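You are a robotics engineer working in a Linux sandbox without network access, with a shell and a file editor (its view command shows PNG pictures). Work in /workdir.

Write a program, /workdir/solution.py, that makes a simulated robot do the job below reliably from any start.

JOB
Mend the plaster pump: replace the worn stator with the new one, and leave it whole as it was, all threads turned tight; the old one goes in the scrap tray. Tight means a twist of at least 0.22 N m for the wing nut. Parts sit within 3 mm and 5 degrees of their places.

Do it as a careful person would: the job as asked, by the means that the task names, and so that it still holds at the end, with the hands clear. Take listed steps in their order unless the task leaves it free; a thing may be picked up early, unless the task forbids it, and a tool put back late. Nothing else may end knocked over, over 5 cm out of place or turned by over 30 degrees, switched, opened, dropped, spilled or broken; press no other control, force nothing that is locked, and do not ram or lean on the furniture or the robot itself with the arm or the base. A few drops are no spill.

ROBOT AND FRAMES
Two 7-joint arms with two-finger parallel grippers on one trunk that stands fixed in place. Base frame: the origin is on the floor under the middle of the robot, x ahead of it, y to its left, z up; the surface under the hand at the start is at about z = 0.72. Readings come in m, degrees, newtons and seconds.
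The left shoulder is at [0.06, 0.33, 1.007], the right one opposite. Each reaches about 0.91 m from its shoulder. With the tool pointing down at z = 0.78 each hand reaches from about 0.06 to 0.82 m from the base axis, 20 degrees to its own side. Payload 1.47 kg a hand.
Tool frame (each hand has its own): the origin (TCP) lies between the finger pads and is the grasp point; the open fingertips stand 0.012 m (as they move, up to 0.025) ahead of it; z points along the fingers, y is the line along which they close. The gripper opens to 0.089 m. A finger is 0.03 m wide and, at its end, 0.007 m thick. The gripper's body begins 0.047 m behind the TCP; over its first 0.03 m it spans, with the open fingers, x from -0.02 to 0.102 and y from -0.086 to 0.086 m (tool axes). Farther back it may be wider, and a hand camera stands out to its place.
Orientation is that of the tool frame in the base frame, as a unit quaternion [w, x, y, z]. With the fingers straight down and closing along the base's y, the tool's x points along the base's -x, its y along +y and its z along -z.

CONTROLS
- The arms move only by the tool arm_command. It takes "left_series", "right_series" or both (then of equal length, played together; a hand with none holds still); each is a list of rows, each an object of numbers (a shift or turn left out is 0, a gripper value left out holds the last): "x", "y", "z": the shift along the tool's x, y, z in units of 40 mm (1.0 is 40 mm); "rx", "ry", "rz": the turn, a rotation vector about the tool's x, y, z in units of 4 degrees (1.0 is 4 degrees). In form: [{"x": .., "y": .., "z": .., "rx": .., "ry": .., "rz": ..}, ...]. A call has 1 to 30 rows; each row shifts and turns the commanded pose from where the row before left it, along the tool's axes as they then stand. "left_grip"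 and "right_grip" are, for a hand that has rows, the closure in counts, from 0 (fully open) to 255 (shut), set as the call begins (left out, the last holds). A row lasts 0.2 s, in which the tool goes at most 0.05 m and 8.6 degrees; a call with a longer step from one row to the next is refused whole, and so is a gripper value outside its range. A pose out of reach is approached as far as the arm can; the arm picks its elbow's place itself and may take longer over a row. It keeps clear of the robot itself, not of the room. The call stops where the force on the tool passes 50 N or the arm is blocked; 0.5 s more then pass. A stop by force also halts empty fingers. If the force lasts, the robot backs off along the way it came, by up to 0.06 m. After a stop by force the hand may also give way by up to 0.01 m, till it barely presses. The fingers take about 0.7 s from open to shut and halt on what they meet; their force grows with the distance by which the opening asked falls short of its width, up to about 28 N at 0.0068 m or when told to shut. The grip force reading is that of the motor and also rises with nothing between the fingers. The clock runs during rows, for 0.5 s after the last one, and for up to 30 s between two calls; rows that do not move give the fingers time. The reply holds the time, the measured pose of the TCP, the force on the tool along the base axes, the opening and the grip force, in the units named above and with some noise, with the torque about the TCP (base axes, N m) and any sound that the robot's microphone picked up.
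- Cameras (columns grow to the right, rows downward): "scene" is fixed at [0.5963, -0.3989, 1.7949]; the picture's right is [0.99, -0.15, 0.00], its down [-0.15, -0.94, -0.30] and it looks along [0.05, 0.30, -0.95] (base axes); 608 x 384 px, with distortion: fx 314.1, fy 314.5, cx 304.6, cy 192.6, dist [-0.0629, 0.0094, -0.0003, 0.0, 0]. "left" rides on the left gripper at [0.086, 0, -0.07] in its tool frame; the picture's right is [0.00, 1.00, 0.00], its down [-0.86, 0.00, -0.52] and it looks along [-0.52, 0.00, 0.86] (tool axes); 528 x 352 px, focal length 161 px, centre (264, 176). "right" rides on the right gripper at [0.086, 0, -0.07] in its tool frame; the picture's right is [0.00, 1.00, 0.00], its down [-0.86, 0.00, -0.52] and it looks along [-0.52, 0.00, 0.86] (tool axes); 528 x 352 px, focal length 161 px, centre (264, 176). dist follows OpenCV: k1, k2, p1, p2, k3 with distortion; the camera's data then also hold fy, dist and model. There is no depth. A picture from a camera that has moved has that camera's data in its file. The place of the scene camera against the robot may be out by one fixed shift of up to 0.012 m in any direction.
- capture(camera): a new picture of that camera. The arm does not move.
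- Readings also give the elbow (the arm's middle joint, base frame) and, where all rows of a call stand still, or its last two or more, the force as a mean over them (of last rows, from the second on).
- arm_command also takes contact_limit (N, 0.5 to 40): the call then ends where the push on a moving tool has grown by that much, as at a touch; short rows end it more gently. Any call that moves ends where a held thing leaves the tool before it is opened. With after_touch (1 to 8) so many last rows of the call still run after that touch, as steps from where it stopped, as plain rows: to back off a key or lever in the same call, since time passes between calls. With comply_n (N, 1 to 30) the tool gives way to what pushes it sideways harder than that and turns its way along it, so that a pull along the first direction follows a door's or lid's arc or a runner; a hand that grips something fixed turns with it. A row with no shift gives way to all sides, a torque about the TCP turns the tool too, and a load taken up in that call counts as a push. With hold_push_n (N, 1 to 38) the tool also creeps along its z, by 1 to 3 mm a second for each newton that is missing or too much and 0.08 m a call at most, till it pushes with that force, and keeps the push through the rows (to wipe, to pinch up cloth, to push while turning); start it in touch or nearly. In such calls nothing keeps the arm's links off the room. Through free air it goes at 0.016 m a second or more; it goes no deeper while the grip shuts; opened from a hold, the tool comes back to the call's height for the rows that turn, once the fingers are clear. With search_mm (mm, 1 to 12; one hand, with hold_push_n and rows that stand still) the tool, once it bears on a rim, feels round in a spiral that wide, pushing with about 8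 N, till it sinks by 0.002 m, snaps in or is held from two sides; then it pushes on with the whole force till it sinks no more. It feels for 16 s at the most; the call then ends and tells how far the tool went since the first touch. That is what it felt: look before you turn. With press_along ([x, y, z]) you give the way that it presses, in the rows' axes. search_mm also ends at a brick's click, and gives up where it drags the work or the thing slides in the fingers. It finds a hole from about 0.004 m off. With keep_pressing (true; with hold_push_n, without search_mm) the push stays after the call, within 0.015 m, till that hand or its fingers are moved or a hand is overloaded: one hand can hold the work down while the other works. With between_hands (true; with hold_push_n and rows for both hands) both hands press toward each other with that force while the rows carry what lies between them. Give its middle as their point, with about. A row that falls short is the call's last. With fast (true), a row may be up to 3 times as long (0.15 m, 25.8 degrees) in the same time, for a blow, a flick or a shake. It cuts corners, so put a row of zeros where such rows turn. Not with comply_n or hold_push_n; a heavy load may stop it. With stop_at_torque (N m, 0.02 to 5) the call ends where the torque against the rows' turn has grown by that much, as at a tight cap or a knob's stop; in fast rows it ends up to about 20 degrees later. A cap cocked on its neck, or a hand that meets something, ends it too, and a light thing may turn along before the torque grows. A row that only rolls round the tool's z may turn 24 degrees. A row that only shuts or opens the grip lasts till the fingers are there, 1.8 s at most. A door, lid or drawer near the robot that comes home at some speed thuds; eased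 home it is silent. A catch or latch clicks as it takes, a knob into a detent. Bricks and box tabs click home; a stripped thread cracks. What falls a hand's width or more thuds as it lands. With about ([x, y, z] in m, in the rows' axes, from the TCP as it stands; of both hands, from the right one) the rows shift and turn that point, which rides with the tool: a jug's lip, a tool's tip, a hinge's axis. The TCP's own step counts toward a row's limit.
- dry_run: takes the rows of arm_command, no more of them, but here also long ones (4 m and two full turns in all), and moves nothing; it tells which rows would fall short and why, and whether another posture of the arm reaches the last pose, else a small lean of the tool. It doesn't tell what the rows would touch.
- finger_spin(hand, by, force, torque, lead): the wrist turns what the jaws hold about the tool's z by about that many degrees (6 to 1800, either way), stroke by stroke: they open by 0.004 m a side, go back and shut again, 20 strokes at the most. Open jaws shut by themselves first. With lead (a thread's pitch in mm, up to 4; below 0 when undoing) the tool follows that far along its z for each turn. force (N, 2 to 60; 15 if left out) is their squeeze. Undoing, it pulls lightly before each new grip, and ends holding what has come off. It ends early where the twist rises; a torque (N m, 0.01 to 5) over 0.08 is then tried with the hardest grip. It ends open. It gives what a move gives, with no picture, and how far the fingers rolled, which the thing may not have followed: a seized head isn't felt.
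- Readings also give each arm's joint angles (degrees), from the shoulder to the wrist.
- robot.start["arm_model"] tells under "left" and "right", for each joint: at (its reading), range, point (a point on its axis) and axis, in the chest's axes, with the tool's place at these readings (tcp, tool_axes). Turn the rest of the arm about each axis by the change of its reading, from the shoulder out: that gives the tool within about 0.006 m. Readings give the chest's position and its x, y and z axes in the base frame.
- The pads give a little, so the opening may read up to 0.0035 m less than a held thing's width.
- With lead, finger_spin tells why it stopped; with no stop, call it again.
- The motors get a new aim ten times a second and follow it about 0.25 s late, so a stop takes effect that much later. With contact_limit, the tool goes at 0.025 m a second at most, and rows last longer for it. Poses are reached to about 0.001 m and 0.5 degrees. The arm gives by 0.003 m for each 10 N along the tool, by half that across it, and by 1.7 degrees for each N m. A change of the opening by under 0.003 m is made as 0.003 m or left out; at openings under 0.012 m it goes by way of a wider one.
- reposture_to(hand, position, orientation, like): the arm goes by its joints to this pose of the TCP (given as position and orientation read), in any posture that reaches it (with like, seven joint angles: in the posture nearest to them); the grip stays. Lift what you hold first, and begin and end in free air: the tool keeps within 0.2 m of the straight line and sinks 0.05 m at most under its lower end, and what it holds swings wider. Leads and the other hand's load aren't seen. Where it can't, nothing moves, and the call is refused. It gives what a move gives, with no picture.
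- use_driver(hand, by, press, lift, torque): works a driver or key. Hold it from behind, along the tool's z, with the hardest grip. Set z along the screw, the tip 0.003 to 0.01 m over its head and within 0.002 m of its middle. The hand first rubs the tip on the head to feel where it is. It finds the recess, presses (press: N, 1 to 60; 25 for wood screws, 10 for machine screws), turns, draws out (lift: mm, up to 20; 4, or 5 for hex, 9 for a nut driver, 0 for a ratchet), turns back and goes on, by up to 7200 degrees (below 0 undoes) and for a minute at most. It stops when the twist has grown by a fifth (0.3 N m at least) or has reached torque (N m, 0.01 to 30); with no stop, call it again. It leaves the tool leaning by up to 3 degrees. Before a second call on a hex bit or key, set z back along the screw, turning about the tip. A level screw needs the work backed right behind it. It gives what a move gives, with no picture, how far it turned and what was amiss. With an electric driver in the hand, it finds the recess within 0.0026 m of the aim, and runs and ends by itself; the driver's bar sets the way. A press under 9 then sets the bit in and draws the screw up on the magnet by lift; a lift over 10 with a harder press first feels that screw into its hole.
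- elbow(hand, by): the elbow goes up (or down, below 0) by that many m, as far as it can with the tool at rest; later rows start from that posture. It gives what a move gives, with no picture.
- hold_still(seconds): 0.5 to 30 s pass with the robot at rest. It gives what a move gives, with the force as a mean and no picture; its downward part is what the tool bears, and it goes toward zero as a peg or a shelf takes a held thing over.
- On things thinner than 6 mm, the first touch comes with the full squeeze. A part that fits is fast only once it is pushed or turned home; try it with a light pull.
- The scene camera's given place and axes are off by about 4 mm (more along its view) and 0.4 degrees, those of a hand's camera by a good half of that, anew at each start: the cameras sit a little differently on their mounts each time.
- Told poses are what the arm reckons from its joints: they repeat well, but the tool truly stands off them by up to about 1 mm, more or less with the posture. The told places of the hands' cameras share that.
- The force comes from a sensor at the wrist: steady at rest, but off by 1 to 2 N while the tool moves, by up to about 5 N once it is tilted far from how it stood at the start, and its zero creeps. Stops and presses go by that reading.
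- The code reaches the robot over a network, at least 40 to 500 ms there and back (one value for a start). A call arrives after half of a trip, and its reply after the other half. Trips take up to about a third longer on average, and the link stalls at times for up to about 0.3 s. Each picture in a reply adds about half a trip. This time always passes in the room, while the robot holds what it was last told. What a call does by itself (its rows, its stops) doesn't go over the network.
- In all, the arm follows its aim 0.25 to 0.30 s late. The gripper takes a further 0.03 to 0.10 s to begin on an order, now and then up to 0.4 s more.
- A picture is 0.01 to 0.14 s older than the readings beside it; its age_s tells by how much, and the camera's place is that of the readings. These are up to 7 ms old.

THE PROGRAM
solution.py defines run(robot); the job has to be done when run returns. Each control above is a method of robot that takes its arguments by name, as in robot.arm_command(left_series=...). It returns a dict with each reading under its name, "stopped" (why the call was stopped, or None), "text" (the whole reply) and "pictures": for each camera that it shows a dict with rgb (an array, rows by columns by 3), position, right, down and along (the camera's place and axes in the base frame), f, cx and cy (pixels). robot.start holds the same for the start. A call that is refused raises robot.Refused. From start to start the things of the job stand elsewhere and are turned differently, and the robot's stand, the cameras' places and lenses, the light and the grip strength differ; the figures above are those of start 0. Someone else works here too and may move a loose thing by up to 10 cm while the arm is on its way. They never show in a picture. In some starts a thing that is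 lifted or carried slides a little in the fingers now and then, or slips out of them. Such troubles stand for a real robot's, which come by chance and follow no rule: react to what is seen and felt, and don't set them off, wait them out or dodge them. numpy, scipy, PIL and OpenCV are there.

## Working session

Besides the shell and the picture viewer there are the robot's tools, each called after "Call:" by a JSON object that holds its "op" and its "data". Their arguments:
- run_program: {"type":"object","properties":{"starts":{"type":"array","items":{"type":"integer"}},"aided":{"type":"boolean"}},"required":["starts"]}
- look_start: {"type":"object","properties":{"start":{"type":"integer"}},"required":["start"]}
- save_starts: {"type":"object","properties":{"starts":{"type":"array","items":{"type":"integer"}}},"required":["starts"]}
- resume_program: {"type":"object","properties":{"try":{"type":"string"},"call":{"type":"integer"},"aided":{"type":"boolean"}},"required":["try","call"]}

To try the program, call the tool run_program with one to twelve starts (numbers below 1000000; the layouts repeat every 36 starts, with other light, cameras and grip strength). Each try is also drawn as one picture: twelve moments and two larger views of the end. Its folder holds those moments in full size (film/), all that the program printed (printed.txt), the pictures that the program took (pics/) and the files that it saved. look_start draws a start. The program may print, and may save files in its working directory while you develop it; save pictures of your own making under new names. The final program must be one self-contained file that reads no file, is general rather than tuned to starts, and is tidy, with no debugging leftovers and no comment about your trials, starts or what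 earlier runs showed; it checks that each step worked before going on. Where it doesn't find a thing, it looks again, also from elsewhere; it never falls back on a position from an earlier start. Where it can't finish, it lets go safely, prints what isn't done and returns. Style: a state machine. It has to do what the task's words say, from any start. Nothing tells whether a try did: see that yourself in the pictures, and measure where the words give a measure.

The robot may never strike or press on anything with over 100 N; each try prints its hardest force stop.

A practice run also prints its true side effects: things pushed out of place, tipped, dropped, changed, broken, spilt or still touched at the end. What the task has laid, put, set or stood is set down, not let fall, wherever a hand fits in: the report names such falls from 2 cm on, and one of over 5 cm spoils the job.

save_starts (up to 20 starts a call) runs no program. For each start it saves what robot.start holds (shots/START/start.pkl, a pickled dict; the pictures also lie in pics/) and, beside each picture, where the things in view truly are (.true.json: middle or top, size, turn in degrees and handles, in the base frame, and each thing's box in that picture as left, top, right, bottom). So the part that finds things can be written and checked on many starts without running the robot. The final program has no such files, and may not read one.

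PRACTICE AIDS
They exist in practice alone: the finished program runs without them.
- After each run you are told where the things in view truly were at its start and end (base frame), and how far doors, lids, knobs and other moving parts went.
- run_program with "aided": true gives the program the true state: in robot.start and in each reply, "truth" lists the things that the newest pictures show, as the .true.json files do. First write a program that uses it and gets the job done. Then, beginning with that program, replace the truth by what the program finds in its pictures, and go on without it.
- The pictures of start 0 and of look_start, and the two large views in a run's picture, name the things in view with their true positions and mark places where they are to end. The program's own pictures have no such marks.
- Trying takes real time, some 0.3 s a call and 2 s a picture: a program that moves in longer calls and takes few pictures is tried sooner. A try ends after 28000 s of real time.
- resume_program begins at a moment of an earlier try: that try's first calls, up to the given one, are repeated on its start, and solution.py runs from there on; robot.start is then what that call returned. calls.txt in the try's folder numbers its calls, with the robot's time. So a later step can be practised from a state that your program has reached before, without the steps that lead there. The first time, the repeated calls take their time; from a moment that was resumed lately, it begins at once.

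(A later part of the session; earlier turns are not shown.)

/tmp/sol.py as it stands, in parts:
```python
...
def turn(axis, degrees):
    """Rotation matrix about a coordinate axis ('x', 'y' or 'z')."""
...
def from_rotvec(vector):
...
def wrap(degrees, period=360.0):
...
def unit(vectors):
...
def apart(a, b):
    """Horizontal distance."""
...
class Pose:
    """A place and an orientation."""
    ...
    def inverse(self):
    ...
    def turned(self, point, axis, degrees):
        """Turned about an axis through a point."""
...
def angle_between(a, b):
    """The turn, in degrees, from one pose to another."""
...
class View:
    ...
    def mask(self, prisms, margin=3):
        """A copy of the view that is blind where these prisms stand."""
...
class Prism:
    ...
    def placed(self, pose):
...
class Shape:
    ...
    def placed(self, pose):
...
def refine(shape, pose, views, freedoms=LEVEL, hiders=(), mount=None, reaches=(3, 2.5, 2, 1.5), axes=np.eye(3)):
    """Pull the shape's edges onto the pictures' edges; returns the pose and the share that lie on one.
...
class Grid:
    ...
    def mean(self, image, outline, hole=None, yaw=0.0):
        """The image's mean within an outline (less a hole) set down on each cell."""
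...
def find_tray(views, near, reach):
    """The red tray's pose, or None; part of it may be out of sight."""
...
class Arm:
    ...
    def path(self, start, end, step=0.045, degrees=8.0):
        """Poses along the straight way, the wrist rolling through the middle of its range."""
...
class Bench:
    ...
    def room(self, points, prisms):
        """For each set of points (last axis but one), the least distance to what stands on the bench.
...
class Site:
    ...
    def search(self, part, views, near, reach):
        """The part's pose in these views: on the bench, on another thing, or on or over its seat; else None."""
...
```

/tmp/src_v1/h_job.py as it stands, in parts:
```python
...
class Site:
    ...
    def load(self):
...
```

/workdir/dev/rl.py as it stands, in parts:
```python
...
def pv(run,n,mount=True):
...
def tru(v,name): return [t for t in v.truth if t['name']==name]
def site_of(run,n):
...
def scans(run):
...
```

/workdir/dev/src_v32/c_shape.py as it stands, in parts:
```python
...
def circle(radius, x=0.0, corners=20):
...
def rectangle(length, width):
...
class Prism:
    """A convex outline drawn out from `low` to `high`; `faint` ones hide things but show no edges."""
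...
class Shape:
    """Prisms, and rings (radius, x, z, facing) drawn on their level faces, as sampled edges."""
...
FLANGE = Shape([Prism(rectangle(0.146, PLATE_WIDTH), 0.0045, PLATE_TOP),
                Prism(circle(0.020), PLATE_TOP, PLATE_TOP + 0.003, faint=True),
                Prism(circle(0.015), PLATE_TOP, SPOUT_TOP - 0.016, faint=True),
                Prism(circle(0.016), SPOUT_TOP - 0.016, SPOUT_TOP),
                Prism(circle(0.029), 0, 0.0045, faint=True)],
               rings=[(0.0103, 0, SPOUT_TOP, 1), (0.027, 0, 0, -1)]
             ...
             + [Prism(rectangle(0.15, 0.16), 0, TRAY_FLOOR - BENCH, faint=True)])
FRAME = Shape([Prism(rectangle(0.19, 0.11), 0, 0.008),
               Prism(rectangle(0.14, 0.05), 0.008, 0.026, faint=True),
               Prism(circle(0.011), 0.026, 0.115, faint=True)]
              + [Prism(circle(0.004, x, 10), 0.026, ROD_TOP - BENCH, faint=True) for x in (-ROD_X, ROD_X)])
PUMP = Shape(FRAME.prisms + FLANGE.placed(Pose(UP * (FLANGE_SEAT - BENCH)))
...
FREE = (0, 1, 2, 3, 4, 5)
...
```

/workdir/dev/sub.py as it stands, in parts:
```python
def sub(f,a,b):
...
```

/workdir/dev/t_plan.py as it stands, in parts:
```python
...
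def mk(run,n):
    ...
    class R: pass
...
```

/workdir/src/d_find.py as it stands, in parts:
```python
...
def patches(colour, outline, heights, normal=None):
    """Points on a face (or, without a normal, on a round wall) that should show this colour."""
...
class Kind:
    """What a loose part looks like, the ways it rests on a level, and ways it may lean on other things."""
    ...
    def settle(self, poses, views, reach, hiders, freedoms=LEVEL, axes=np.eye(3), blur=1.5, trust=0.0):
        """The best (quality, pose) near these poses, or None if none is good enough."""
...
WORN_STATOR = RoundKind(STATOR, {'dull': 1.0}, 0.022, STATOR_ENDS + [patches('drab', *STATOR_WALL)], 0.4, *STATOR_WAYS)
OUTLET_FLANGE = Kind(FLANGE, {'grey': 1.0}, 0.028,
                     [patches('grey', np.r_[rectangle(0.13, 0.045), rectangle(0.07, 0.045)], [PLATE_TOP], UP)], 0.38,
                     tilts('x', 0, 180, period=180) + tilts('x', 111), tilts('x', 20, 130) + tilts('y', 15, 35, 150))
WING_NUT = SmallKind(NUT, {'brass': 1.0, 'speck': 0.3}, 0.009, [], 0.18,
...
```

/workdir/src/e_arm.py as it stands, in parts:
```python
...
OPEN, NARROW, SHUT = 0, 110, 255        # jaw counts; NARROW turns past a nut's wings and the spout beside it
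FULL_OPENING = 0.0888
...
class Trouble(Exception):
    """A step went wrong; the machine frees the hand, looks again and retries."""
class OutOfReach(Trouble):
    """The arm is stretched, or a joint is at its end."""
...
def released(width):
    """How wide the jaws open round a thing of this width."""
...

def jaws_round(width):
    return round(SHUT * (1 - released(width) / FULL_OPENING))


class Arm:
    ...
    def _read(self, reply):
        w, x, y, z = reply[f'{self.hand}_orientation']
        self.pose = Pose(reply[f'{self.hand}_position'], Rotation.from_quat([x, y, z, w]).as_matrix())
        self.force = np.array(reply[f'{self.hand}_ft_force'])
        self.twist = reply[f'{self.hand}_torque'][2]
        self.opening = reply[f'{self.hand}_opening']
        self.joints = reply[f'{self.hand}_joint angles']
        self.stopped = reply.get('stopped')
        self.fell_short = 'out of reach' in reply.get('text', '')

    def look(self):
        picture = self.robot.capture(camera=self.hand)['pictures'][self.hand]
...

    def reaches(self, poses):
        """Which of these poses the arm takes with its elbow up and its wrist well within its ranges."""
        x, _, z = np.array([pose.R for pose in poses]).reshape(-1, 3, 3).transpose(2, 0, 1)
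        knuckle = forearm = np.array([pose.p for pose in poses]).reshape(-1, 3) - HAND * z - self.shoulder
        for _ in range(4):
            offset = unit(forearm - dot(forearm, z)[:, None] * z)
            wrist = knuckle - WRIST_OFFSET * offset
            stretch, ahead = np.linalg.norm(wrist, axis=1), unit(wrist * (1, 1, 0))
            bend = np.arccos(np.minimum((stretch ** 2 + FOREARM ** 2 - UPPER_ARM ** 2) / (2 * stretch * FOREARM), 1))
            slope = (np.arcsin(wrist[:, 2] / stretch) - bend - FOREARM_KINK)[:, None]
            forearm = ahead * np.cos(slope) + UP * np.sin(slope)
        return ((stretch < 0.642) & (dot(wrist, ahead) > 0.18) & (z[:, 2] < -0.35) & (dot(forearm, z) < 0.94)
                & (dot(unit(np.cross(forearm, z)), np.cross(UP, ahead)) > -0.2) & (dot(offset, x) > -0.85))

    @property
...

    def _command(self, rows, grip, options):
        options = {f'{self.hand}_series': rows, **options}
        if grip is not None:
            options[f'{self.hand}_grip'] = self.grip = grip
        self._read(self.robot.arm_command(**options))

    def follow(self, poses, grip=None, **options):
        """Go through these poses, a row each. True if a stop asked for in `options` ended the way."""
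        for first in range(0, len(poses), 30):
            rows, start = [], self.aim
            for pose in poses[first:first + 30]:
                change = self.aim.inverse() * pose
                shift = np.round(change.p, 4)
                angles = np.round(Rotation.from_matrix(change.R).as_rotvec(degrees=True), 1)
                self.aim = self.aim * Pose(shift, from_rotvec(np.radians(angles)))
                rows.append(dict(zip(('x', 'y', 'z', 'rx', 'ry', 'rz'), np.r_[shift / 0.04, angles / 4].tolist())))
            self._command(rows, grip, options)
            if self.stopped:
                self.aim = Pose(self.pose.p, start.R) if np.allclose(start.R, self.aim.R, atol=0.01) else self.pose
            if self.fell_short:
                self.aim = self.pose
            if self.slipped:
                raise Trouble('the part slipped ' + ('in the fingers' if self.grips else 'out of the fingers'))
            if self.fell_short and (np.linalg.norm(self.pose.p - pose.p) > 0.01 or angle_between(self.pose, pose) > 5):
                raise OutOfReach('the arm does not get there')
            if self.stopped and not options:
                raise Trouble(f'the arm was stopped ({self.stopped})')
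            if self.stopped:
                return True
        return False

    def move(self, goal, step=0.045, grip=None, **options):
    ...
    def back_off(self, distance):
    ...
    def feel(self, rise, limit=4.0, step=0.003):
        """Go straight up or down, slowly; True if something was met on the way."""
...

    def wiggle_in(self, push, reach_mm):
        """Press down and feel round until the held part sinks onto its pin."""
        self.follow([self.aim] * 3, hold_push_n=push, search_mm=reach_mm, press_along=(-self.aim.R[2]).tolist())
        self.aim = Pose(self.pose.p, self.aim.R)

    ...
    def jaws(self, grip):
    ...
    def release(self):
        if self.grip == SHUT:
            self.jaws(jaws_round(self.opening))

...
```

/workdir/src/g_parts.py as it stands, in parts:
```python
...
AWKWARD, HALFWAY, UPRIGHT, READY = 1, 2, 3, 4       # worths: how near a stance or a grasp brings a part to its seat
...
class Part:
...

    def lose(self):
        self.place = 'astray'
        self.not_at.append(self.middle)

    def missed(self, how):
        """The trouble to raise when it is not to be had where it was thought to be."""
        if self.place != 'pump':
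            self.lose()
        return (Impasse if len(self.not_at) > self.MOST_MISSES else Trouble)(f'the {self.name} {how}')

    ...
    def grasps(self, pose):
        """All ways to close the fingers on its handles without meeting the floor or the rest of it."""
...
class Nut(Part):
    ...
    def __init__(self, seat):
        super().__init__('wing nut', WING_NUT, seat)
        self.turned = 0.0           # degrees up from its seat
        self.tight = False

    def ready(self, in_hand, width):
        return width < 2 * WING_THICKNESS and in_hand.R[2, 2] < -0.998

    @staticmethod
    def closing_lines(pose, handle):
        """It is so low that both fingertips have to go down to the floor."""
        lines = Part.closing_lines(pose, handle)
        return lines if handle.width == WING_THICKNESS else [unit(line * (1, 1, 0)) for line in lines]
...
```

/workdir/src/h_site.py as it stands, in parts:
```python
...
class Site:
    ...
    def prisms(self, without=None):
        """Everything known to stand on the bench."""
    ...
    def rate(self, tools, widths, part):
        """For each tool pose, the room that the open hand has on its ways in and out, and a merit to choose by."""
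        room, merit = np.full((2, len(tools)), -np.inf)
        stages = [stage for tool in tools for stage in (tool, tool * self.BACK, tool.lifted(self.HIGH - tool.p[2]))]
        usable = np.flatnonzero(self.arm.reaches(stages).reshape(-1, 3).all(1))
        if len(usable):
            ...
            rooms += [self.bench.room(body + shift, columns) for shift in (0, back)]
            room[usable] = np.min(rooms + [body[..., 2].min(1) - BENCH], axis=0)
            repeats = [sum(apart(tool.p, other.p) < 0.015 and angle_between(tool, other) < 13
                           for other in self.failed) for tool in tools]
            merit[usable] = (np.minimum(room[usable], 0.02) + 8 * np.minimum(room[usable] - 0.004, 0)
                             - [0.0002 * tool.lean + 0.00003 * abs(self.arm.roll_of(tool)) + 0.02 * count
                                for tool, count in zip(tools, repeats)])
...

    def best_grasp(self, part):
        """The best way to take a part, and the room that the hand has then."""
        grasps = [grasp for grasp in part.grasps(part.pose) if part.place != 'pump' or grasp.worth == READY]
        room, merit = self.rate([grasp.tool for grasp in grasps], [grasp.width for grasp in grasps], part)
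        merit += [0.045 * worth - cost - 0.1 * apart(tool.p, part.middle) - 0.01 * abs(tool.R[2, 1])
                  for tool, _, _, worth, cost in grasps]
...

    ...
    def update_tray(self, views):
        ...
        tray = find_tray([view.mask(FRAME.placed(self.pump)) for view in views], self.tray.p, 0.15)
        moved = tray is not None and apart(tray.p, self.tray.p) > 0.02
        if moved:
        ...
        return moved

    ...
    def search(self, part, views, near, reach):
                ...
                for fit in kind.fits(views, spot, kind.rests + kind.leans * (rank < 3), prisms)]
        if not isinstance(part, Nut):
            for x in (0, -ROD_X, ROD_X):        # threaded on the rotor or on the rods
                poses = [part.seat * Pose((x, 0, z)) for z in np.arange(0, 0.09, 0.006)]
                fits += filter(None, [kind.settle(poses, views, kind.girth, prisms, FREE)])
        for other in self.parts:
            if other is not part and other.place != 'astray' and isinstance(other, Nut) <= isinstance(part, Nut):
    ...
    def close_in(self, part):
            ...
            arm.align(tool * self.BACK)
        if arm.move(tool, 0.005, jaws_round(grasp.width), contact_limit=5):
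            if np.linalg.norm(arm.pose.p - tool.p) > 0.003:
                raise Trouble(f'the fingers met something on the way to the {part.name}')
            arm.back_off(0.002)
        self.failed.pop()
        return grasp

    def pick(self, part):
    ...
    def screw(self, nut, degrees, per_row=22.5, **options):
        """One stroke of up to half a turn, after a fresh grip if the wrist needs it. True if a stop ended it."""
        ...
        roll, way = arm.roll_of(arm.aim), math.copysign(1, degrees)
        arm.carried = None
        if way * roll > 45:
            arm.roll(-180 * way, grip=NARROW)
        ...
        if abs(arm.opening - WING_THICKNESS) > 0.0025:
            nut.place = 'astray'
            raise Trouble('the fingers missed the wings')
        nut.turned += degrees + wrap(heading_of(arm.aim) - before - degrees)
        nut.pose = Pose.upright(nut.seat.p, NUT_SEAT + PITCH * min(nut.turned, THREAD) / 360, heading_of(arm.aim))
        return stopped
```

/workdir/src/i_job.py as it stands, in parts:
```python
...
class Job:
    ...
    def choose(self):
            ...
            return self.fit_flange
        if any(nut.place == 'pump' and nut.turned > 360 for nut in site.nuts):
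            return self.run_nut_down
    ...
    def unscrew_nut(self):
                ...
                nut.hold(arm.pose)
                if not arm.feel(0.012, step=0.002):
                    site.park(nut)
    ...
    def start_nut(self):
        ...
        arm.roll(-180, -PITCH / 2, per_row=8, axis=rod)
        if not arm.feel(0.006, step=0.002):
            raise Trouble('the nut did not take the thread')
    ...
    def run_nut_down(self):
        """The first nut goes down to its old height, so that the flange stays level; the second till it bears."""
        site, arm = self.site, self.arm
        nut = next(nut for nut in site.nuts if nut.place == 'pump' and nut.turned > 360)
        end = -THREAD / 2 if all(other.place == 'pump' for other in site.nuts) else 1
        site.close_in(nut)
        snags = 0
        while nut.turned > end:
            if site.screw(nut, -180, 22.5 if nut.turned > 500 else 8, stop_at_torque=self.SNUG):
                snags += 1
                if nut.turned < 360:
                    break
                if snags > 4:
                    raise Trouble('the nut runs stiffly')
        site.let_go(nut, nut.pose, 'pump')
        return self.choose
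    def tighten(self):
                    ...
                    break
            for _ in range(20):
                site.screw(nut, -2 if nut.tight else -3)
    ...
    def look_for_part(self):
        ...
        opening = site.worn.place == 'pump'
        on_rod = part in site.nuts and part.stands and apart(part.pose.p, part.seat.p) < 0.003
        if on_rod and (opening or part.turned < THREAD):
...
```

```bash
cd /workdir/dev && export OMP_NUM_THREADS=1 && cat > /tmp/v5.py <<'E'
import sys; sys.path.insert(0,'/workdir/dev')
from t_plan import *
from numpy import pi
run='024_start122'; s=mk(run,233); arm=s.arm
recs={r[0]:r for r in pickle.load(open(f'/workdir/runs/{run}/recs.pkl','rb'))}
import re
J={int(l.split()[0]):eval(re.search(r'J (\[[^]]*\])',l).group(1)) for l in open(f'/workdir/runs/{run}/log.txt') if ' J [' in l}
M=arm.robot.start['arm_model']['left']; print({k:(v if k!='joints' else None) for k,v in M.items()} if isinstance(M,dict) else M)
def fk(q):
    T=S.Pose((0,0,0)); pts=[]
    for j,a in zip(M['joints'],q):
        p=np.array(j['point']); pts.append(T(p))
        T=T*S.Pose((0,0,0)).turned(p,np.array(j['axis']),a-j['at'])
    return np.array(pts)+(0,0,1.007)
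for n in (240,241,243,245,246,248):
    r=recs[n]; pose=S.Pose(r[3],r[4]); z=pose.R[:,2][None]
    knuckle=forearm=pose.p[None]-S.HAND*z-arm.shoulder
    for _ in range(4):
        offset=S.unit(forearm-S.dot(forearm,z)[:,None]*z); wrist=knuckle-S.WRIST_OFFSET*offset
        stretch,ahead=np.linalg.norm(wrist,axis=1),S.unit(wrist*(1,1,0))
        bend=np.arccos(np.minimum((stretch**2+S.FOREARM**2-S.UPPER_ARM**2)/(2*stretch*S.FOREARM),1))
        slope=(np.arcsin(wrist[:,2]/stretch)-bend-S.FOREARM_KINK)[:,None]; forearm=ahead*np.cos(slope)+S.UP*np.sin(slope)
    w=wrist[0]+arm.shoulder; P=fk(J[n]); top=np.array([0.565,0.415,0.896])
    t=np.arange(0,0.3,0.01)[:,None]; line=w-t*forearm[0]; d=np.linalg.norm(line-top,axis=1)
    print(n,'model wrist',w.round(3),'dir',forearm[0].round(2),'min d %.3f at %.2f'%(d.min(),t[d.argmin(),0]),'fk',P[3:].round(3).tolist())
E
python3 /tmp/v5.py
```

```text
{'at': [-54.34, -22.66, 17.02, 114.42, 6.47, 87.32, 141.14], 'range': [[-175.0, 175.0], [-116.0, 118.0], [-175.0, 175.0], [-3.0, 181.0], [-175.0, 175.0], [-95.0, 178.0], [-175.0, 175.0]], 'point': [[0.06, 0.33, 0.0], [0.06, 0.33, 0.0], [-0.0058, 0.2383, 0.2704], [0.0337, 0.267, 0.2897], [0.3083, 0.4771, 0.3508], [0.3083, 0.4771, 0.3508], [0.3675, 0.5249, 0.2539]], 'axis': [[0.0, 0.0, -1.0], [-0.8125, 0.5829, 0.0], [0.2245, 0.313, -0.9228], [-0.6195, 0.7769, 0.1127], [-0.7777, -0.6269, 0.0462], [-0.6276, 0.7786, 0.0002], [-0.0004, -0.0006, 1.0]], 'slides': [False, False, False, False, False, False, False], 'tcp': [0.3676, 0.525, 0.1041], 'tool_axes': [[-1.0, -0.0001, -0.0004], [-0.0001, 1.0, 0.0006], [0.0004, 0.0006, -1.0]]}Traceback (most recent call last):
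  File "/tmp/v5.py", line 23, in <module>
    w=wrist[0]+arm.shoulder; P=fk(J[n]); top=np.array([0.565,0.415,0.896])
                               ~~^^^^^^
  File "/tmp/v5.py", line 11, in fk
    for j,a in zip(M['joints'],q):
                   ~^^^^^^^^^^
KeyError: 'joints'
```

```bash
cd /workdir/dev && export OMP_NUM_THREADS=1 && sed -i "s/for j,a in zip(M\['joints'\],q):/for j,a in zip([dict(point=p,axis=x,at=t) for p,x,t in zip(M['point'],M['axis'],M['at'])],q):/; s/; print({k:.*//" /tmp/v5.py && python3 /tmp/v5.py; cat > t_tray.py <<'E'
import sys; sys.path.insert(0,'/workdir/dev')
from t_search import *
import os
out=[]
for run in [r for r in sorted(os.listdir('/workdir/runs')) if r[:3] in sys.argv[1:]]:
    try: SC=scans(run)
    except Exception: continue
    for ns in SC[:6]:
        try: s=site_of(run,ns[0]); V=[pv(run,n) for n in ns]
        except Exception: continue
        T=[t for v in V for t in tru(v,'scrap tray')]
        if not T: continue
        near=np.mean([v.camera.p for v in V],0); W=[v.mask(S.FRAME.placed(s.pump)) for v in V]
        t=S.find_tray(W,s.tray.p,0.15)
        if t: out.append((round(S.apart(near,s.tray.p),2),round(1e3*S.apart(t.p,T[0]['centre']),1),round(float(S.wrap(t.yaw-T[0]['yaw'],180))),round(1e3*S.apart(s.tray.p,T[0]['centre']),1),round(S.refine(S.TRAY,t,W,reaches=(2,))[1],2)))
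for o in sorted(out,key=lambda o:-o[1])[:25]: print(o)
print(len(out),np.median([o[1] for o in out]),np.median([o[3] for o in out]),np.median([o[4] for o in out]))
E
python3 t_tray.py 023 024
```

```text
240 model wrist [0.671 0.365 0.941] dir [ 0.81  0.05 -0.59] min d 0.112 at 0.06 fk [[0.344, 0.396, 1.069], [0.666, 0.37, 0.932], [0.666, 0.37, 0.932], [0.709, 0.284, 0.854]]
241 model wrist [0.673 0.363 0.939] dir [ 0.81  0.04 -0.58] min d 0.112 at 0.06 fk [[0.346, 0.392, 1.064], [0.67, 0.364, 0.931], [0.67, 0.364, 0.931], [0.713, 0.279, 0.854]]
243 model wrist [0.673 0.365 0.976] dir [ 0.84  0.05 -0.54] min d 0.136 at 0.05 fk [[0.339, 0.395, 1.089], [0.669, 0.371, 0.973], [0.669, 0.371, 0.973], [0.714, 0.285, 0.897]]
245 model wrist [0.65  0.361 0.952] dir [ 0.77  0.04 -0.64] min d 0.112 at 0.03 fk [[0.332, 0.407, 1.099], [0.643, 0.368, 0.941], [0.643, 0.368, 0.941], [0.683, 0.285, 0.86]]
246 model wrist [0.653 0.359 0.949] dir [ 0.77  0.04 -0.64] min d 0.113 at 0.03 fk [[0.335, 0.403, 1.094], [0.648, 0.363, 0.94], [0.648, 0.363, 0.94], [0.691, 0.28, 0.86]]
248 model wrist [0.651 0.361 0.986] dir [ 0.8   0.04 -0.6 ] min d 0.135 at 0.01 fk [[0.327, 0.405, 1.114], [0.646, 0.364, 0.973], [0.646, 0.364, 0.973], [0.69, 0.28, 0.894]]
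(0.32, 10.3, -88, 1.5, 0.46)
(0.37, 8.2, 83, 1.9, 0.53)
(0.37, 8.1, 88, 1.9, 0.42)
(0.35, 7.9, 88, 2.8, 0.48)
(0.33, 7.1, 88, 1.9, 0.47)
(0.23, 6.6, -1, 4.0, 0.45)
(0.2, 5.9, -89, 2.2, 0.41)
(0.31, 5.8, 1, 5.0, 0.57)
(0.24, 5.3, 0, 1.9, 0.54)
(0.32, 5.2, 2, 1.8, 0.48)
(0.29, 4.8, 1, 5.0, 0.63)
(0.22, 4.7, 84, 4.3, 0.43)
(0.28, 4.4, 0, 3.7, 0.62)
(0.3, 4.4, 1, 5.0, 0.6)
(0.34, 4.3, 88, 2.4, 0.52)
(0.25, 4.2, 88, 1.8, 0.38)
(0.28, 4.2, -1, 4.0, 0.52)
(0.23, 4.1, 0, 3.7, 0.61)
(0.23, 4.0, 1, 3.5, 0.49)
(0.26, 4.0, 0, 3.7, 0.61)
(0.24, 4.0, 0, 3.7, 0.57)
(0.2, 4.0, 0, 4.0, 0.5)
(0.3, 4.0, 1, 5.0, 0.54)
(0.21, 4.0, 0, 1.5, 0.56)
(0.33, 4.0, 2, 1.5, 0.59)
80 3.05 2.4 0.52
```

```bash
cd /workdir && cp -r src dev/src_v33 && cat > /tmp/e1.py <<'E'
import sys; sys.path.insert(0,'/workdir/dev')
from sub import sub
# shapes
sub('c_shape.py','''               Prism(rectangle(0.14, 0.05), 0.008, 0.026, faint=True),
''','''               Prism(INLET, 0.008, 0.023, faint=True),
''')
sub('c_shape.py','''FRAME = Shape(''','''INLET = np.array([(side * x, side * y) for side in (1, -1)
                  for x, y in ((0.072, 0.013), (0.021, 0.034), (-0.021, 0.034), (-0.072, 0.013))])
FRAME = Shape(''')
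sub('c_shape.py','''Prism(circle(0.011), 0.026, 0.115, faint=True)]''','''Prism(circle(0.011), 0.023, 0.115, faint=True)]''')
sub('c_shape.py','''Prism(circle(0.004, x, 10), 0.026,''','''Prism(circle(0.004, x, 10), 0.023,''')
sub('d_find.py','''OUTLET_FLANGE = Kind(FLANGE, {'grey': 1.0}, 0.028,
                     [patches('grey', np.r_[rectangle(0.13, 0.045), rectangle(0.07, 0.045)], [PLATE_TOP], UP)], 0.38,
''','''FLANGE_FACES = [patches('grey', np.r_[rectangle(0.13, 0.045), rectangle(0.07, 0.045)], [z], normal)
                for z, normal in ((PLATE_TOP, UP), (0.0045, -UP))]
OUTLET_FLANGE = Kind(FLANGE, {'grey': 1.0}, 0.028, FLANGE_FACES, 0.28,
''')
# arm
sub('e_arm.py','''def jaws_round(width):
    return round(SHUT * (1 - released(width) / FULL_OPENING))
''','''def counts(opening):
    return round(SHUT * (1 - opening / FULL_OPENING))
''')
sub('e_arm.py','self.jaws(jaws_round(self.opening))','self.jaws(counts(released(self.opening)))')
sub('e_arm.py','''        self.fell_short = 'out of reach' in reply.get('text', '')
''','''        self.fell_short = 'out of reach' in reply.get('text', '')
        self.leant = 'leant on' in reply.get('text', '')
''')
sub('e_arm.py','''    def reaches(self, poses):
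        """Which of these poses the arm takes with its elbow up and its wrist well within its ranges."""
        x, _, z = np.array([pose.R for pose in poses]).reshape(-1, 3, 3).transpose(2, 0, 1)
''','''    def postures(self, poses):
        """With the elbow up: the wrist's place, the forearm's direction, and whether the joints have room to spare."""
        x, _, z = np.array([pose.R for pose in poses]).reshape(-1, 3, 3).transpose(2, 0, 1)
''')
sub('e_arm.py','''        return ((stretch < 0.642) & (dot(wrist, ahead) > 0.18) & (z[:, 2] < -0.35) & (dot(forearm, z) < 0.94)
                & (dot(unit(np.cross(forearm, z)), np.cross(UP, ahead)) > -0.2) & (dot(offset, x) > -0.85))
''','''        easy = ((stretch < 0.642) & (dot(wrist, ahead) > 0.18) & (z[:, 2] < -0.35) & (dot(forearm, z) < 0.94)
                & (dot(unit(np.cross(forearm, z)), np.cross(UP, ahead)) > -0.2) & (dot(offset, x) > -0.85))
        return wrist + self.shoulder, forearm, easy

    def reaches(self, poses):
        return self.postures(poses)[2]

    def forearm_room(self, poses, prisms):
        """For each pose of the tool, how far the wrist and the forearm stay from these prisms."""
        wrist, forearm, _ = self.postures(poses)
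        axis = wrist[:, None] - forearm[:, None] * np.arange(0, 0.2, 0.04)[:, None]
        corners = np.concatenate([prism.corners for prism in prisms])
        corners = corners[corners[:, 2] > BENCH + 0.04]
        girth = 0.085 + 0.02 * np.sin(np.radians([pose.lean for pose in poses]))
        return np.linalg.norm(axis[:, :, None] - corners, axis=-1).min((1, 2)) - girth
''')
sub('e_arm.py','''    def _command(self, rows, grip, options):
        options = {f'{self.hand}_series': rows, **options}
        if grip is not None:
            options[f'{self.hand}_grip'] = self.grip = grip
        self._read(self.robot.arm_command(**options))

''','''    def _command(self, poses, grip, options):
        rows, aim = [], self.aim
        for pose in poses:
            change = aim.inverse() * pose
            shift = np.round(change.p, 4)
            angles = np.round(Rotation.from_matrix(change.R).as_rotvec(degrees=True), 1)
            aim = aim * Pose(shift, from_rotvec(np.radians(angles)))
            rows.append(dict(zip(('x', 'y', 'z', 'rx', 'ry', 'rz'), np.r_[shift / 0.04, angles / 4].tolist())))
        options = {f'{self.hand}_series': rows, **options}
        if grip is not None:
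            options[f'{self.hand}_grip'] = grip
        self._read(self.robot.arm_command(**options))
        self.aim, self.grip = aim, self.grip if grip is None else grip

''')
sub('e_arm.py','''            rows, start = [], self.aim
            for pose in poses[first:first + 30]:
                change = self.aim.inverse() * pose
                shift = np.round(change.p, 4)
                angles = np.round(Rotation.from_matrix(change.R).as_rotvec(degrees=True), 1)
                self.aim = self.aim * Pose(shift, from_rotvec(np.radians(angles)))
                rows.append(dict(zip(('x', 'y', 'z', 'rx', 'ry', 'rz'), np.r_[shift / 0.04, angles / 4].tolist())))
            self._command(rows, grip, options)
''','''            start, end = self.aim, poses[:first + 30][-1]
            self._command(poses[first:first + 30], grip, options)
''')
sub('e_arm.py','''(np.linalg.norm(self.pose.p - pose.p) > 0.01 or angle_between(self.pose, pose) > 5):
                raise OutOfReach('the arm does not get there')
''','''(np.linalg.norm(self.pose.p - end.p) > 0.01 or angle_between(self.pose, end) > 5):
                raise OutOfReach('the arm does not get there')
            if self.leant and self.aim.p[2] < start.p[2]:
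                raise Trouble('the arm touched something')
''')
sub('e_arm.py','''    def wiggle_in(''','''    def tug(self, rise):
        """Pull the held part up lightly; True if it stays put."""
        height = self.pose.p[2]
        return self.feel(rise, step=0.002) and self.pose.p[2] - height < 0.002

    def wiggle_in(''')
# parts
sub('g_parts.py','''        if self.place != 'pump':
            self.lose()
        return''','''        self.lose()
        return''')
sub('g_parts.py','''    def lose(self):''','''    def perches(self):
        """Groups of poses in which it could be left threaded on the rotor or the rods."""
        return [[self.seat * Pose((x, 0, z)) for z in np.arange(0, 0.09, 0.006)] for x in (0, -ROD_X, ROD_X)]

    def lose(self):''')
sub('g_parts.py','''        return width < 2 * WING_THICKNESS and in_hand.R[2, 2] < -0.998
''','''        return width < 2 * WING_THICKNESS and in_hand.R[2, 2] < -0.998

    def perches(self):
        return [[self.seat * Pose(UP * z, turn('z', yaw)) for z in np.arange(0, 0.014, 0.002)
                 for yaw in range(0, 180, 12)]]
''')
# site
sub('h_site.py','''            room[usable] = np.min(rooms + [body[..., 2].min(1) - BENCH], axis=0)
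            repeats = [sum(apart(tool.p, other.p) < 0.015 and angle_between(tool, other) < 13
                           for other in self.failed) for tool in tools]
''','''            rooms += [body[..., 2].min(1) - BENCH, self.arm.forearm_room(tools, prisms)]
            room[usable] = np.min(rooms, axis=0)
            repeats = [sum(math.exp(-(apart(tool.p, other.p) / 0.04) ** 2 - (angle_between(tool, other) / 35) ** 2)
                           for other in self.failed) for tool in tools]
''')
sub('h_site.py','+ 0.02 * count','+ 0.03 * count')
sub('h_site.py','''        grasps = [grasp for grasp in part.grasps(part.pose) if part.place != 'pump' or grasp.worth == READY]
''','''        grasps = [grasp for grasp in part.grasps(part.pose)
                  if part.place != 'pump' or (grasp.worth, grasp.cost) == (READY, 0)]
''')
sub('h_site.py','apart(tray.p, self.tray.p) > 0.02','apart(tray.p, self.tray.p) > 0.012')
sub('h_site.py','''        if not isinstance(part, Nut):
            for x in (0, -ROD_X, ROD_X):        # threaded on the rotor or on the rods
                poses = [part.seat * Pose((x, 0, z)) for z in np.arange(0, 0.09, 0.006)]
                fits += filter(None, [kind.settle(poses, views, kind.girth, prisms, FREE)])
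''','''        fits += filter(None, [kind.settle(poses, views, kind.girth, prisms, FREE) for poses in part.perches()])
''')
sub('h_site.py','''        if arm.move(tool, 0.005, jaws_round(grasp.width), contact_limit=5):
            if np.linalg.norm(arm.pose.p - tool.p) > 0.003:
                raise Trouble(f'the fingers met something on the way to the {part.name}')
            arm.back_off(0.002)
        self.failed.pop()
        return grasp
''','''        for opening in (released(grasp.width), grasp.width + 0.009):    # narrower jaws may slip past a neighbour
            touched = arm.move(tool, 0.005, counts(opening), contact_limit=5)
            short = np.linalg.norm(arm.pose.p - tool.p)
            if touched:
                arm.back_off(0.002)
            if not touched or short < 0.003:
                self.failed.pop()
                return grasp
        if loose and short < 0.015:
            return grasp._replace(worth=0)      # any hold will do to bring it into the open
        raise part.missed('was not reached: the fingers met something')
''')
sub('h_site.py','''        arm.carried = None
        if way * roll > 45:''','''        arm.carried, nut.place = None, 'astray'     # till the stroke is known to have gone well
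        if way * roll > 45:''')
sub('h_site.py','''            nut.place = 'astray'
            raise Trouble('the fingers missed the wings')
''','''            raise Trouble('the fingers missed the wings')
        nut.place = 'pump'
''')
# job
sub('i_job.py','if not arm.feel(0.012, step=0.002):','if not arm.tug(0.012):')
sub('i_job.py','if not arm.feel(0.006, step=0.002):','if not arm.tug(0.006):')
sub('i_job.py','''        """The first nut goes down to its old height, so that the flange stays level; the second till it bears."""
''','''        """The first nut stops just over its old height, so that the flange stays level; the second where it bears."""
''')
sub('i_job.py','''nut.place == 'pump' and nut.turned > 360 for nut in site.nuts):''','''nut.place == 'pump' and not nut.down for nut in site.nuts):''')
sub('i_job.py','''nut.place == 'pump' and nut.turned > 360)''','''nut.place == 'pump' and not nut.down)''')
sub('i_job.py','''for other in site.nuts) else 1
''','''for other in site.nuts) else 60
''')
sub('i_job.py','''        while nut.turned > end:
            if site.screw(nut, -180, 22.5 if nut.turned > 500 else 8, stop_at_torque=self.SNUG):
                snags += 1
                if nut.turned < 360:
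                    break
                if snags > 4:
                    raise Trouble('the nut runs stiffly')
''','''        while nut.turned > end + 5:
            if site.screw(nut, max(-180, end - nut.turned), 22.5 if nut.turned > 500 else 8, stop_at_torque=self.SNUG):
                snags += 1
                if nut.turned < THREAD / 6 or nut.turned < THREAD / 3 and snags > 2:
                    break
                if snags > 4:
                    raise Trouble('the nut runs stiffly')
        nut.down = True
''')
sub('i_job.py','for _ in range(20):','for _ in range(50):')
sub('i_job.py','apart(part.pose.p, part.seat.p) < 0.003','apart(part.pose.p, part.seat.p) < 0.004')
sub('g_parts.py','self.tight = False','self.down = self.tight = False')
E
python3 /tmp/e1.py; cat dev/sub.py; grep -n 'jaws_round' src/*.py dev/*.py; dev/lg.sh 023_start100 150 260 | grep -v 'o0.05' | grep -A1 -E 'screw|tighten|!!!' | cut -c1-140 | tail -70
```

```text
def sub(f,a,b):
    f='/workdir/src/'+f
    s=open(f).read(); assert s.count(a)==1,(f,a,s.count(a)); open(f,'w').write(s.replace(a,b))
      # {'wing ': [([0.617,-0.1,0.872],113.0,0),([0.516,-0.247,0.731],30.0,0)]}
181 t464 run_nut_down/screw/roll r11 [0.6166,-0.101,0.8978] h-67.8 l0 F [3.2,0.0,-0.2] T0.04 o0.0044   
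      # {'wing ': [([0.617,-0.1,0.872],-68.0,0),([0.516,-0.247,0.731],30.0,0)]}
183 t472 run_nut_down/screw/roll r11 [0.6171,-0.1013,0.8976] h-67.7 l0 F [0.9,-1.3,-0.3] T0.04 o0.0044   
      # {'wing ': [([0.617,-0.1,0.871],112.0,0),([0.516,-0.247,0.731],30.0,0)]}
185 t479 run_nut_down/screw/roll r11 [0.6168,-0.1015,0.8972] h-67.4 l0 F [0.8,-1.7,0.0] T0.05 o0.0044   
      # {'wing ': [([0.617,-0.1,0.871],-67.0,0),([0.516,-0.247,0.731],30.0,0)]}
187 t486 run_nut_down/screw/roll r11 [0.6168,-0.1013,0.8966] h-67.6 l0 F [2.5,-0.4,0.0] T0.03 o0.0044   
      # {'wing ': [([0.617,-0.1,0.87],113.0,0),([0.516,-0.247,0.731],30.0,0)]}
189 t493 run_nut_down/screw/roll r11 [0.6171,-0.1012,0.8959] h-67.7 l0 F [3.0,-0.2,0.0] T0.04 o0.0044   
      # {'wing ': [([0.617,-0.1,0.869],-68.0,0),([0.516,-0.247,0.731],30.0,0)]}
191 t501 run_nut_down/screw/roll r11 [0.617,-0.1019,0.8949] h-67.6 l0 F [2.8,-1.0,0.0] T0.03 o0.0044   
      # {'wing ': [([0.617,-0.1,0.869],113.0,0),([0.516,-0.247,0.731],30.0,0)]}
--
193 t512 run_nut_down/screw/roll r26 [0.6168,-0.1007,0.8944] h-67.6 l0 F [2.7,-0.6,-0.2] T0.04 o0.0044   
      # {'wing ': [([0.617,-0.1,0.868],-67.0,0),([0.516,-0.247,0.731],30.0,0)]}
--
195 t522 run_nut_down/screw/roll r26 [0.6168,-0.101,0.8942] h-67.6 l0 F [2.7,-0.6,-0.3] T0.04 o0.0044   
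      # {'wing ': [([0.617,-0.1,0.867],113.0,0),([0.516,-0.247,0.731],30.0,0)]}
--
219 t578 run_nut_down/screw/roll r11 [0.6984,-0.1828,0.9] h-77.4 l0 F [2.8,-0.7,-0.4] T0.05 o0.0044   
      # {'wing ': [([0.617,-0.1,0.867],112.0,0),([0.699,-0.182,0.874],103.0,0)]}
221 t585 run_nut_down/screw/roll r11 [0.6984,-0.1828,0.8994] h-77.3 l0 F [3.5,-0.5,0.0] T0.04 o0.0044   
      # {'wing ': [([0.617,-0.1,0.867],112.0,0),([0.699,-0.182,0.873],-77.0,0)]}
223 t593 run_nut_down/screw/roll r11 [0.6985,-0.1829,0.8989] h-77.4 l0 F [3.1,-0.1,0.0] T0.04 o0.0044   
      # {'wing ': [([0.617,-0.1,0.867],112.0,0),([0.699,-0.182,0.872],103.0,0)]}
225 t600 run_nut_down/screw/roll r11 [0.6986,-0.1826,0.8978] h-76.9 l0 F [0.9,0.0,-0.2] T0.03 o0.0044   
      # {'wing ': [([0.617,-0.1,0.867],112.0,0),([0.699,-0.182,0.872],-77.0,0)]}
227 t607 run_nut_down/screw/roll r11 [0.6987,-0.1827,0.8982] h-77.2 l0 F [3.7,0.2,-0.3] T0.05 o0.0044   
      # {'wing ': [([0.617,-0.1,0.867],112.0,0),([0.699,-0.182,0.871],103.0,0)]}
229 t614 run_nut_down/screw/roll r11 [0.6986,-0.1828,0.8975] h-77.3 l0 F [3.0,0.3,-0.7] T0.06 o0.0044   
      # {'wing ': [([0.617,-0.1,0.867],112.0,0),([0.699,-0.182,0.871],-77.0,0)]}
231 t621 run_nut_down/screw/roll r11 [0.6986,-0.1827,0.8963] h-77.2 l0 F [1.0,-0.3,-0.4] T0.03 o0.0044   
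      # {'wing ': [([0.617,-0.1,0.867],112.0,0),([0.699,-0.182,0.87],103.0,0)]}
233 t629 run_nut_down/screw/roll r11 [0.6987,-0.1832,0.8959] h-77.4 l0 F [3.1,-0.5,-0.5] T0.04 o0.0044   
      # {'wing ': [([0.617,-0.1,0.867],112.0,0),([0.699,-0.182,0.869],-77.0,0)]}
235 t636 run_nut_down/screw/roll r11 [0.6986,-0.1828,0.8951] h-77.3 l0 F [3.3,-0.1,-0.2] T0.04 o0.0044   
      # {'wing ': [([0.617,-0.1,0.867],112.0,0),([0.699,-0.182,0.869],103.0,0)]}
237 t647 run_nut_down/screw/roll r26 [0.6984,-0.1827,0.8952] h-77.2 l0 F [3.3,-0.5,-0.1] T0.03 o0.0044   
      # {'wing ': [([0.617,-0.1,0.867],112.0,0),([0.699,-0.182,0.868],-77.0,0)]}
239 t658 run_nut_down/screw/roll r26 [0.6985,-0.1828,0.8946] h-76.9 l0 F [3.0,-0.4,1.6] T0.07 o0.0044   
      # {'wing ': [([0.617,-0.1,0.867],112.0,0),([0.699,-0.182,0.867],103.0,0)]}
241 t664 run_nut_down/screw/roll r26 [0.6986,-0.1824,0.8941] h91.0 l0 F [0.2,0.3,-0.7] T-0.06 o0.0044  STOP6 the torque grew by the am
      # {'wing ': [([0.617,-0.1,0.867],112.0,0),([0.699,-0.182,0.867],91.0,0)]}
--
244 t673 tighten/ci/tr r24 [0.6163,-0.1005,0.9542] h-67.8 l0 F [0.5,-0.1,-0.6] T0.02 o0.0288   
245 t674 tighten/ci/tr/align r1 [0.6163,-0.1005,0.9542] h-67.7 l0 F [0.5,0.2,-0.5] T0.02 o0.0288   
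246 t677 tighten/ci r13 [0.6165,-0.1005,0.8944] h-67.7 l0 F [0.2,0.2,-0.2] T0.01 o0.0288   
248 t688 tighten/screw/roll r28 [0.6168,-0.1002,0.8941] h85.4 l0 F [0.5,0.9,-0.4] T-0.01 o0.0044  STOP18 the torque grew by the am
      # {'wing ': [([0.617,-0.1,0.867],85.0,0),([0.699,-0.182,0.867],91.0,0)]}
249 t690 tighten/screw/roll r4 [0.6168,-0.1002,0.8941] h83.4 l0 F [-0.3,-0.4,0.2] T0.24 o0.0044   
      # {'wing ': [([0.617,-0.1,0.867],84.0,0),([0.699,-0.182,0.867],91.0,0)]}
250 t691 tighten r2 [0.6168,-0.1002,0.8941] h83.1 l0 F [0.7,0.9,-0.7] T0.22 o0.0044   
      # {'wing ': [([0.617,-0.1,0.867],83.0,0),([0.699,-0.182,0.867],91.0,0)]}
251 t692 tighten/screw/roll r4 [0.6168,-0.1002,0.8941] h80.3 l0 F [1.2,1.4,-0.5] T0.33 o0.0044   
      # {'wing ': [([0.617,-0.1,0.867],81.0,0),([0.699,-0.182,0.867],91.0,0)]}
252 t694 tighten r2 [0.6168,-0.1002,0.8941] h80.2 l0 F [-0.7,-0.9,0.6] T0.11 o0.0044   
      # {'wing ': [([0.617,-0.1,0.867],80.0,0),([0.699,-0.182,0.867],91.0,0)]}
253 t695 tighten/screw/roll r4 [0.6168,-0.1002,0.8941] h77.4 l0 F [-0.1,-1.1,-0.1] T0.27 o0.0048   
      # {'wing ': [([0.617,-0.1,0.867],78.0,0),([0.699,-0.182,0.867],91.0,0)]}
254 t696 tighten r2 [0.6168,-0.1002,0.8941] h77.2 l0 F [0.7,-0.2,-0.6] T0.23 o0.0044   
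255 t698 tighten/screw/roll r4 [0.6169,-0.1002,0.8941] h74.5 l0 F [-0.7,-1.6,0.1] T0.34 o0.0048   
      # {'wing ': [([0.617,-0.1,0.867],75.0,0),([0.699,-0.182,0.867],91.0,0)]}
256 t699 tighten r2 [0.6169,-0.1002,0.8941] h74.3 l0 F [0.5,0.3,-0.5] T0.32 o0.0044   
257 t701 tighten/screw/roll r4 [0.6169,-0.1002,0.8941] h71.4 l0 F [1.1,1.0,-0.2] T0.46 o0.0048   
      # {'wing ': [([0.617,-0.1,0.867],72.0,0),([0.699,-0.182,0.867],91.0,0)]}
258 t702 tighten r2 [0.6169,-0.1002,0.8941] h71.2 l0 F [-0.6,-0.8,0.9] T0.22 o0.0048   
259 t704 tighten/screw/roll r4 [0.6169,-0.1002,0.8941] h68.7 l0 F [1.1,0.7,-0.5] T0.49 o0.0048   
      # {'wing ': [([0.617,-0.1,0.867],69.0,0),([0.699,-0.182,0.867],91.0,0)]}
260 t705 tighten r2 [0.6169,-0.1002,0.8941] h68.5 l0 F [-0.9,-1.4,0.3] T0.26 o0.0048   
```

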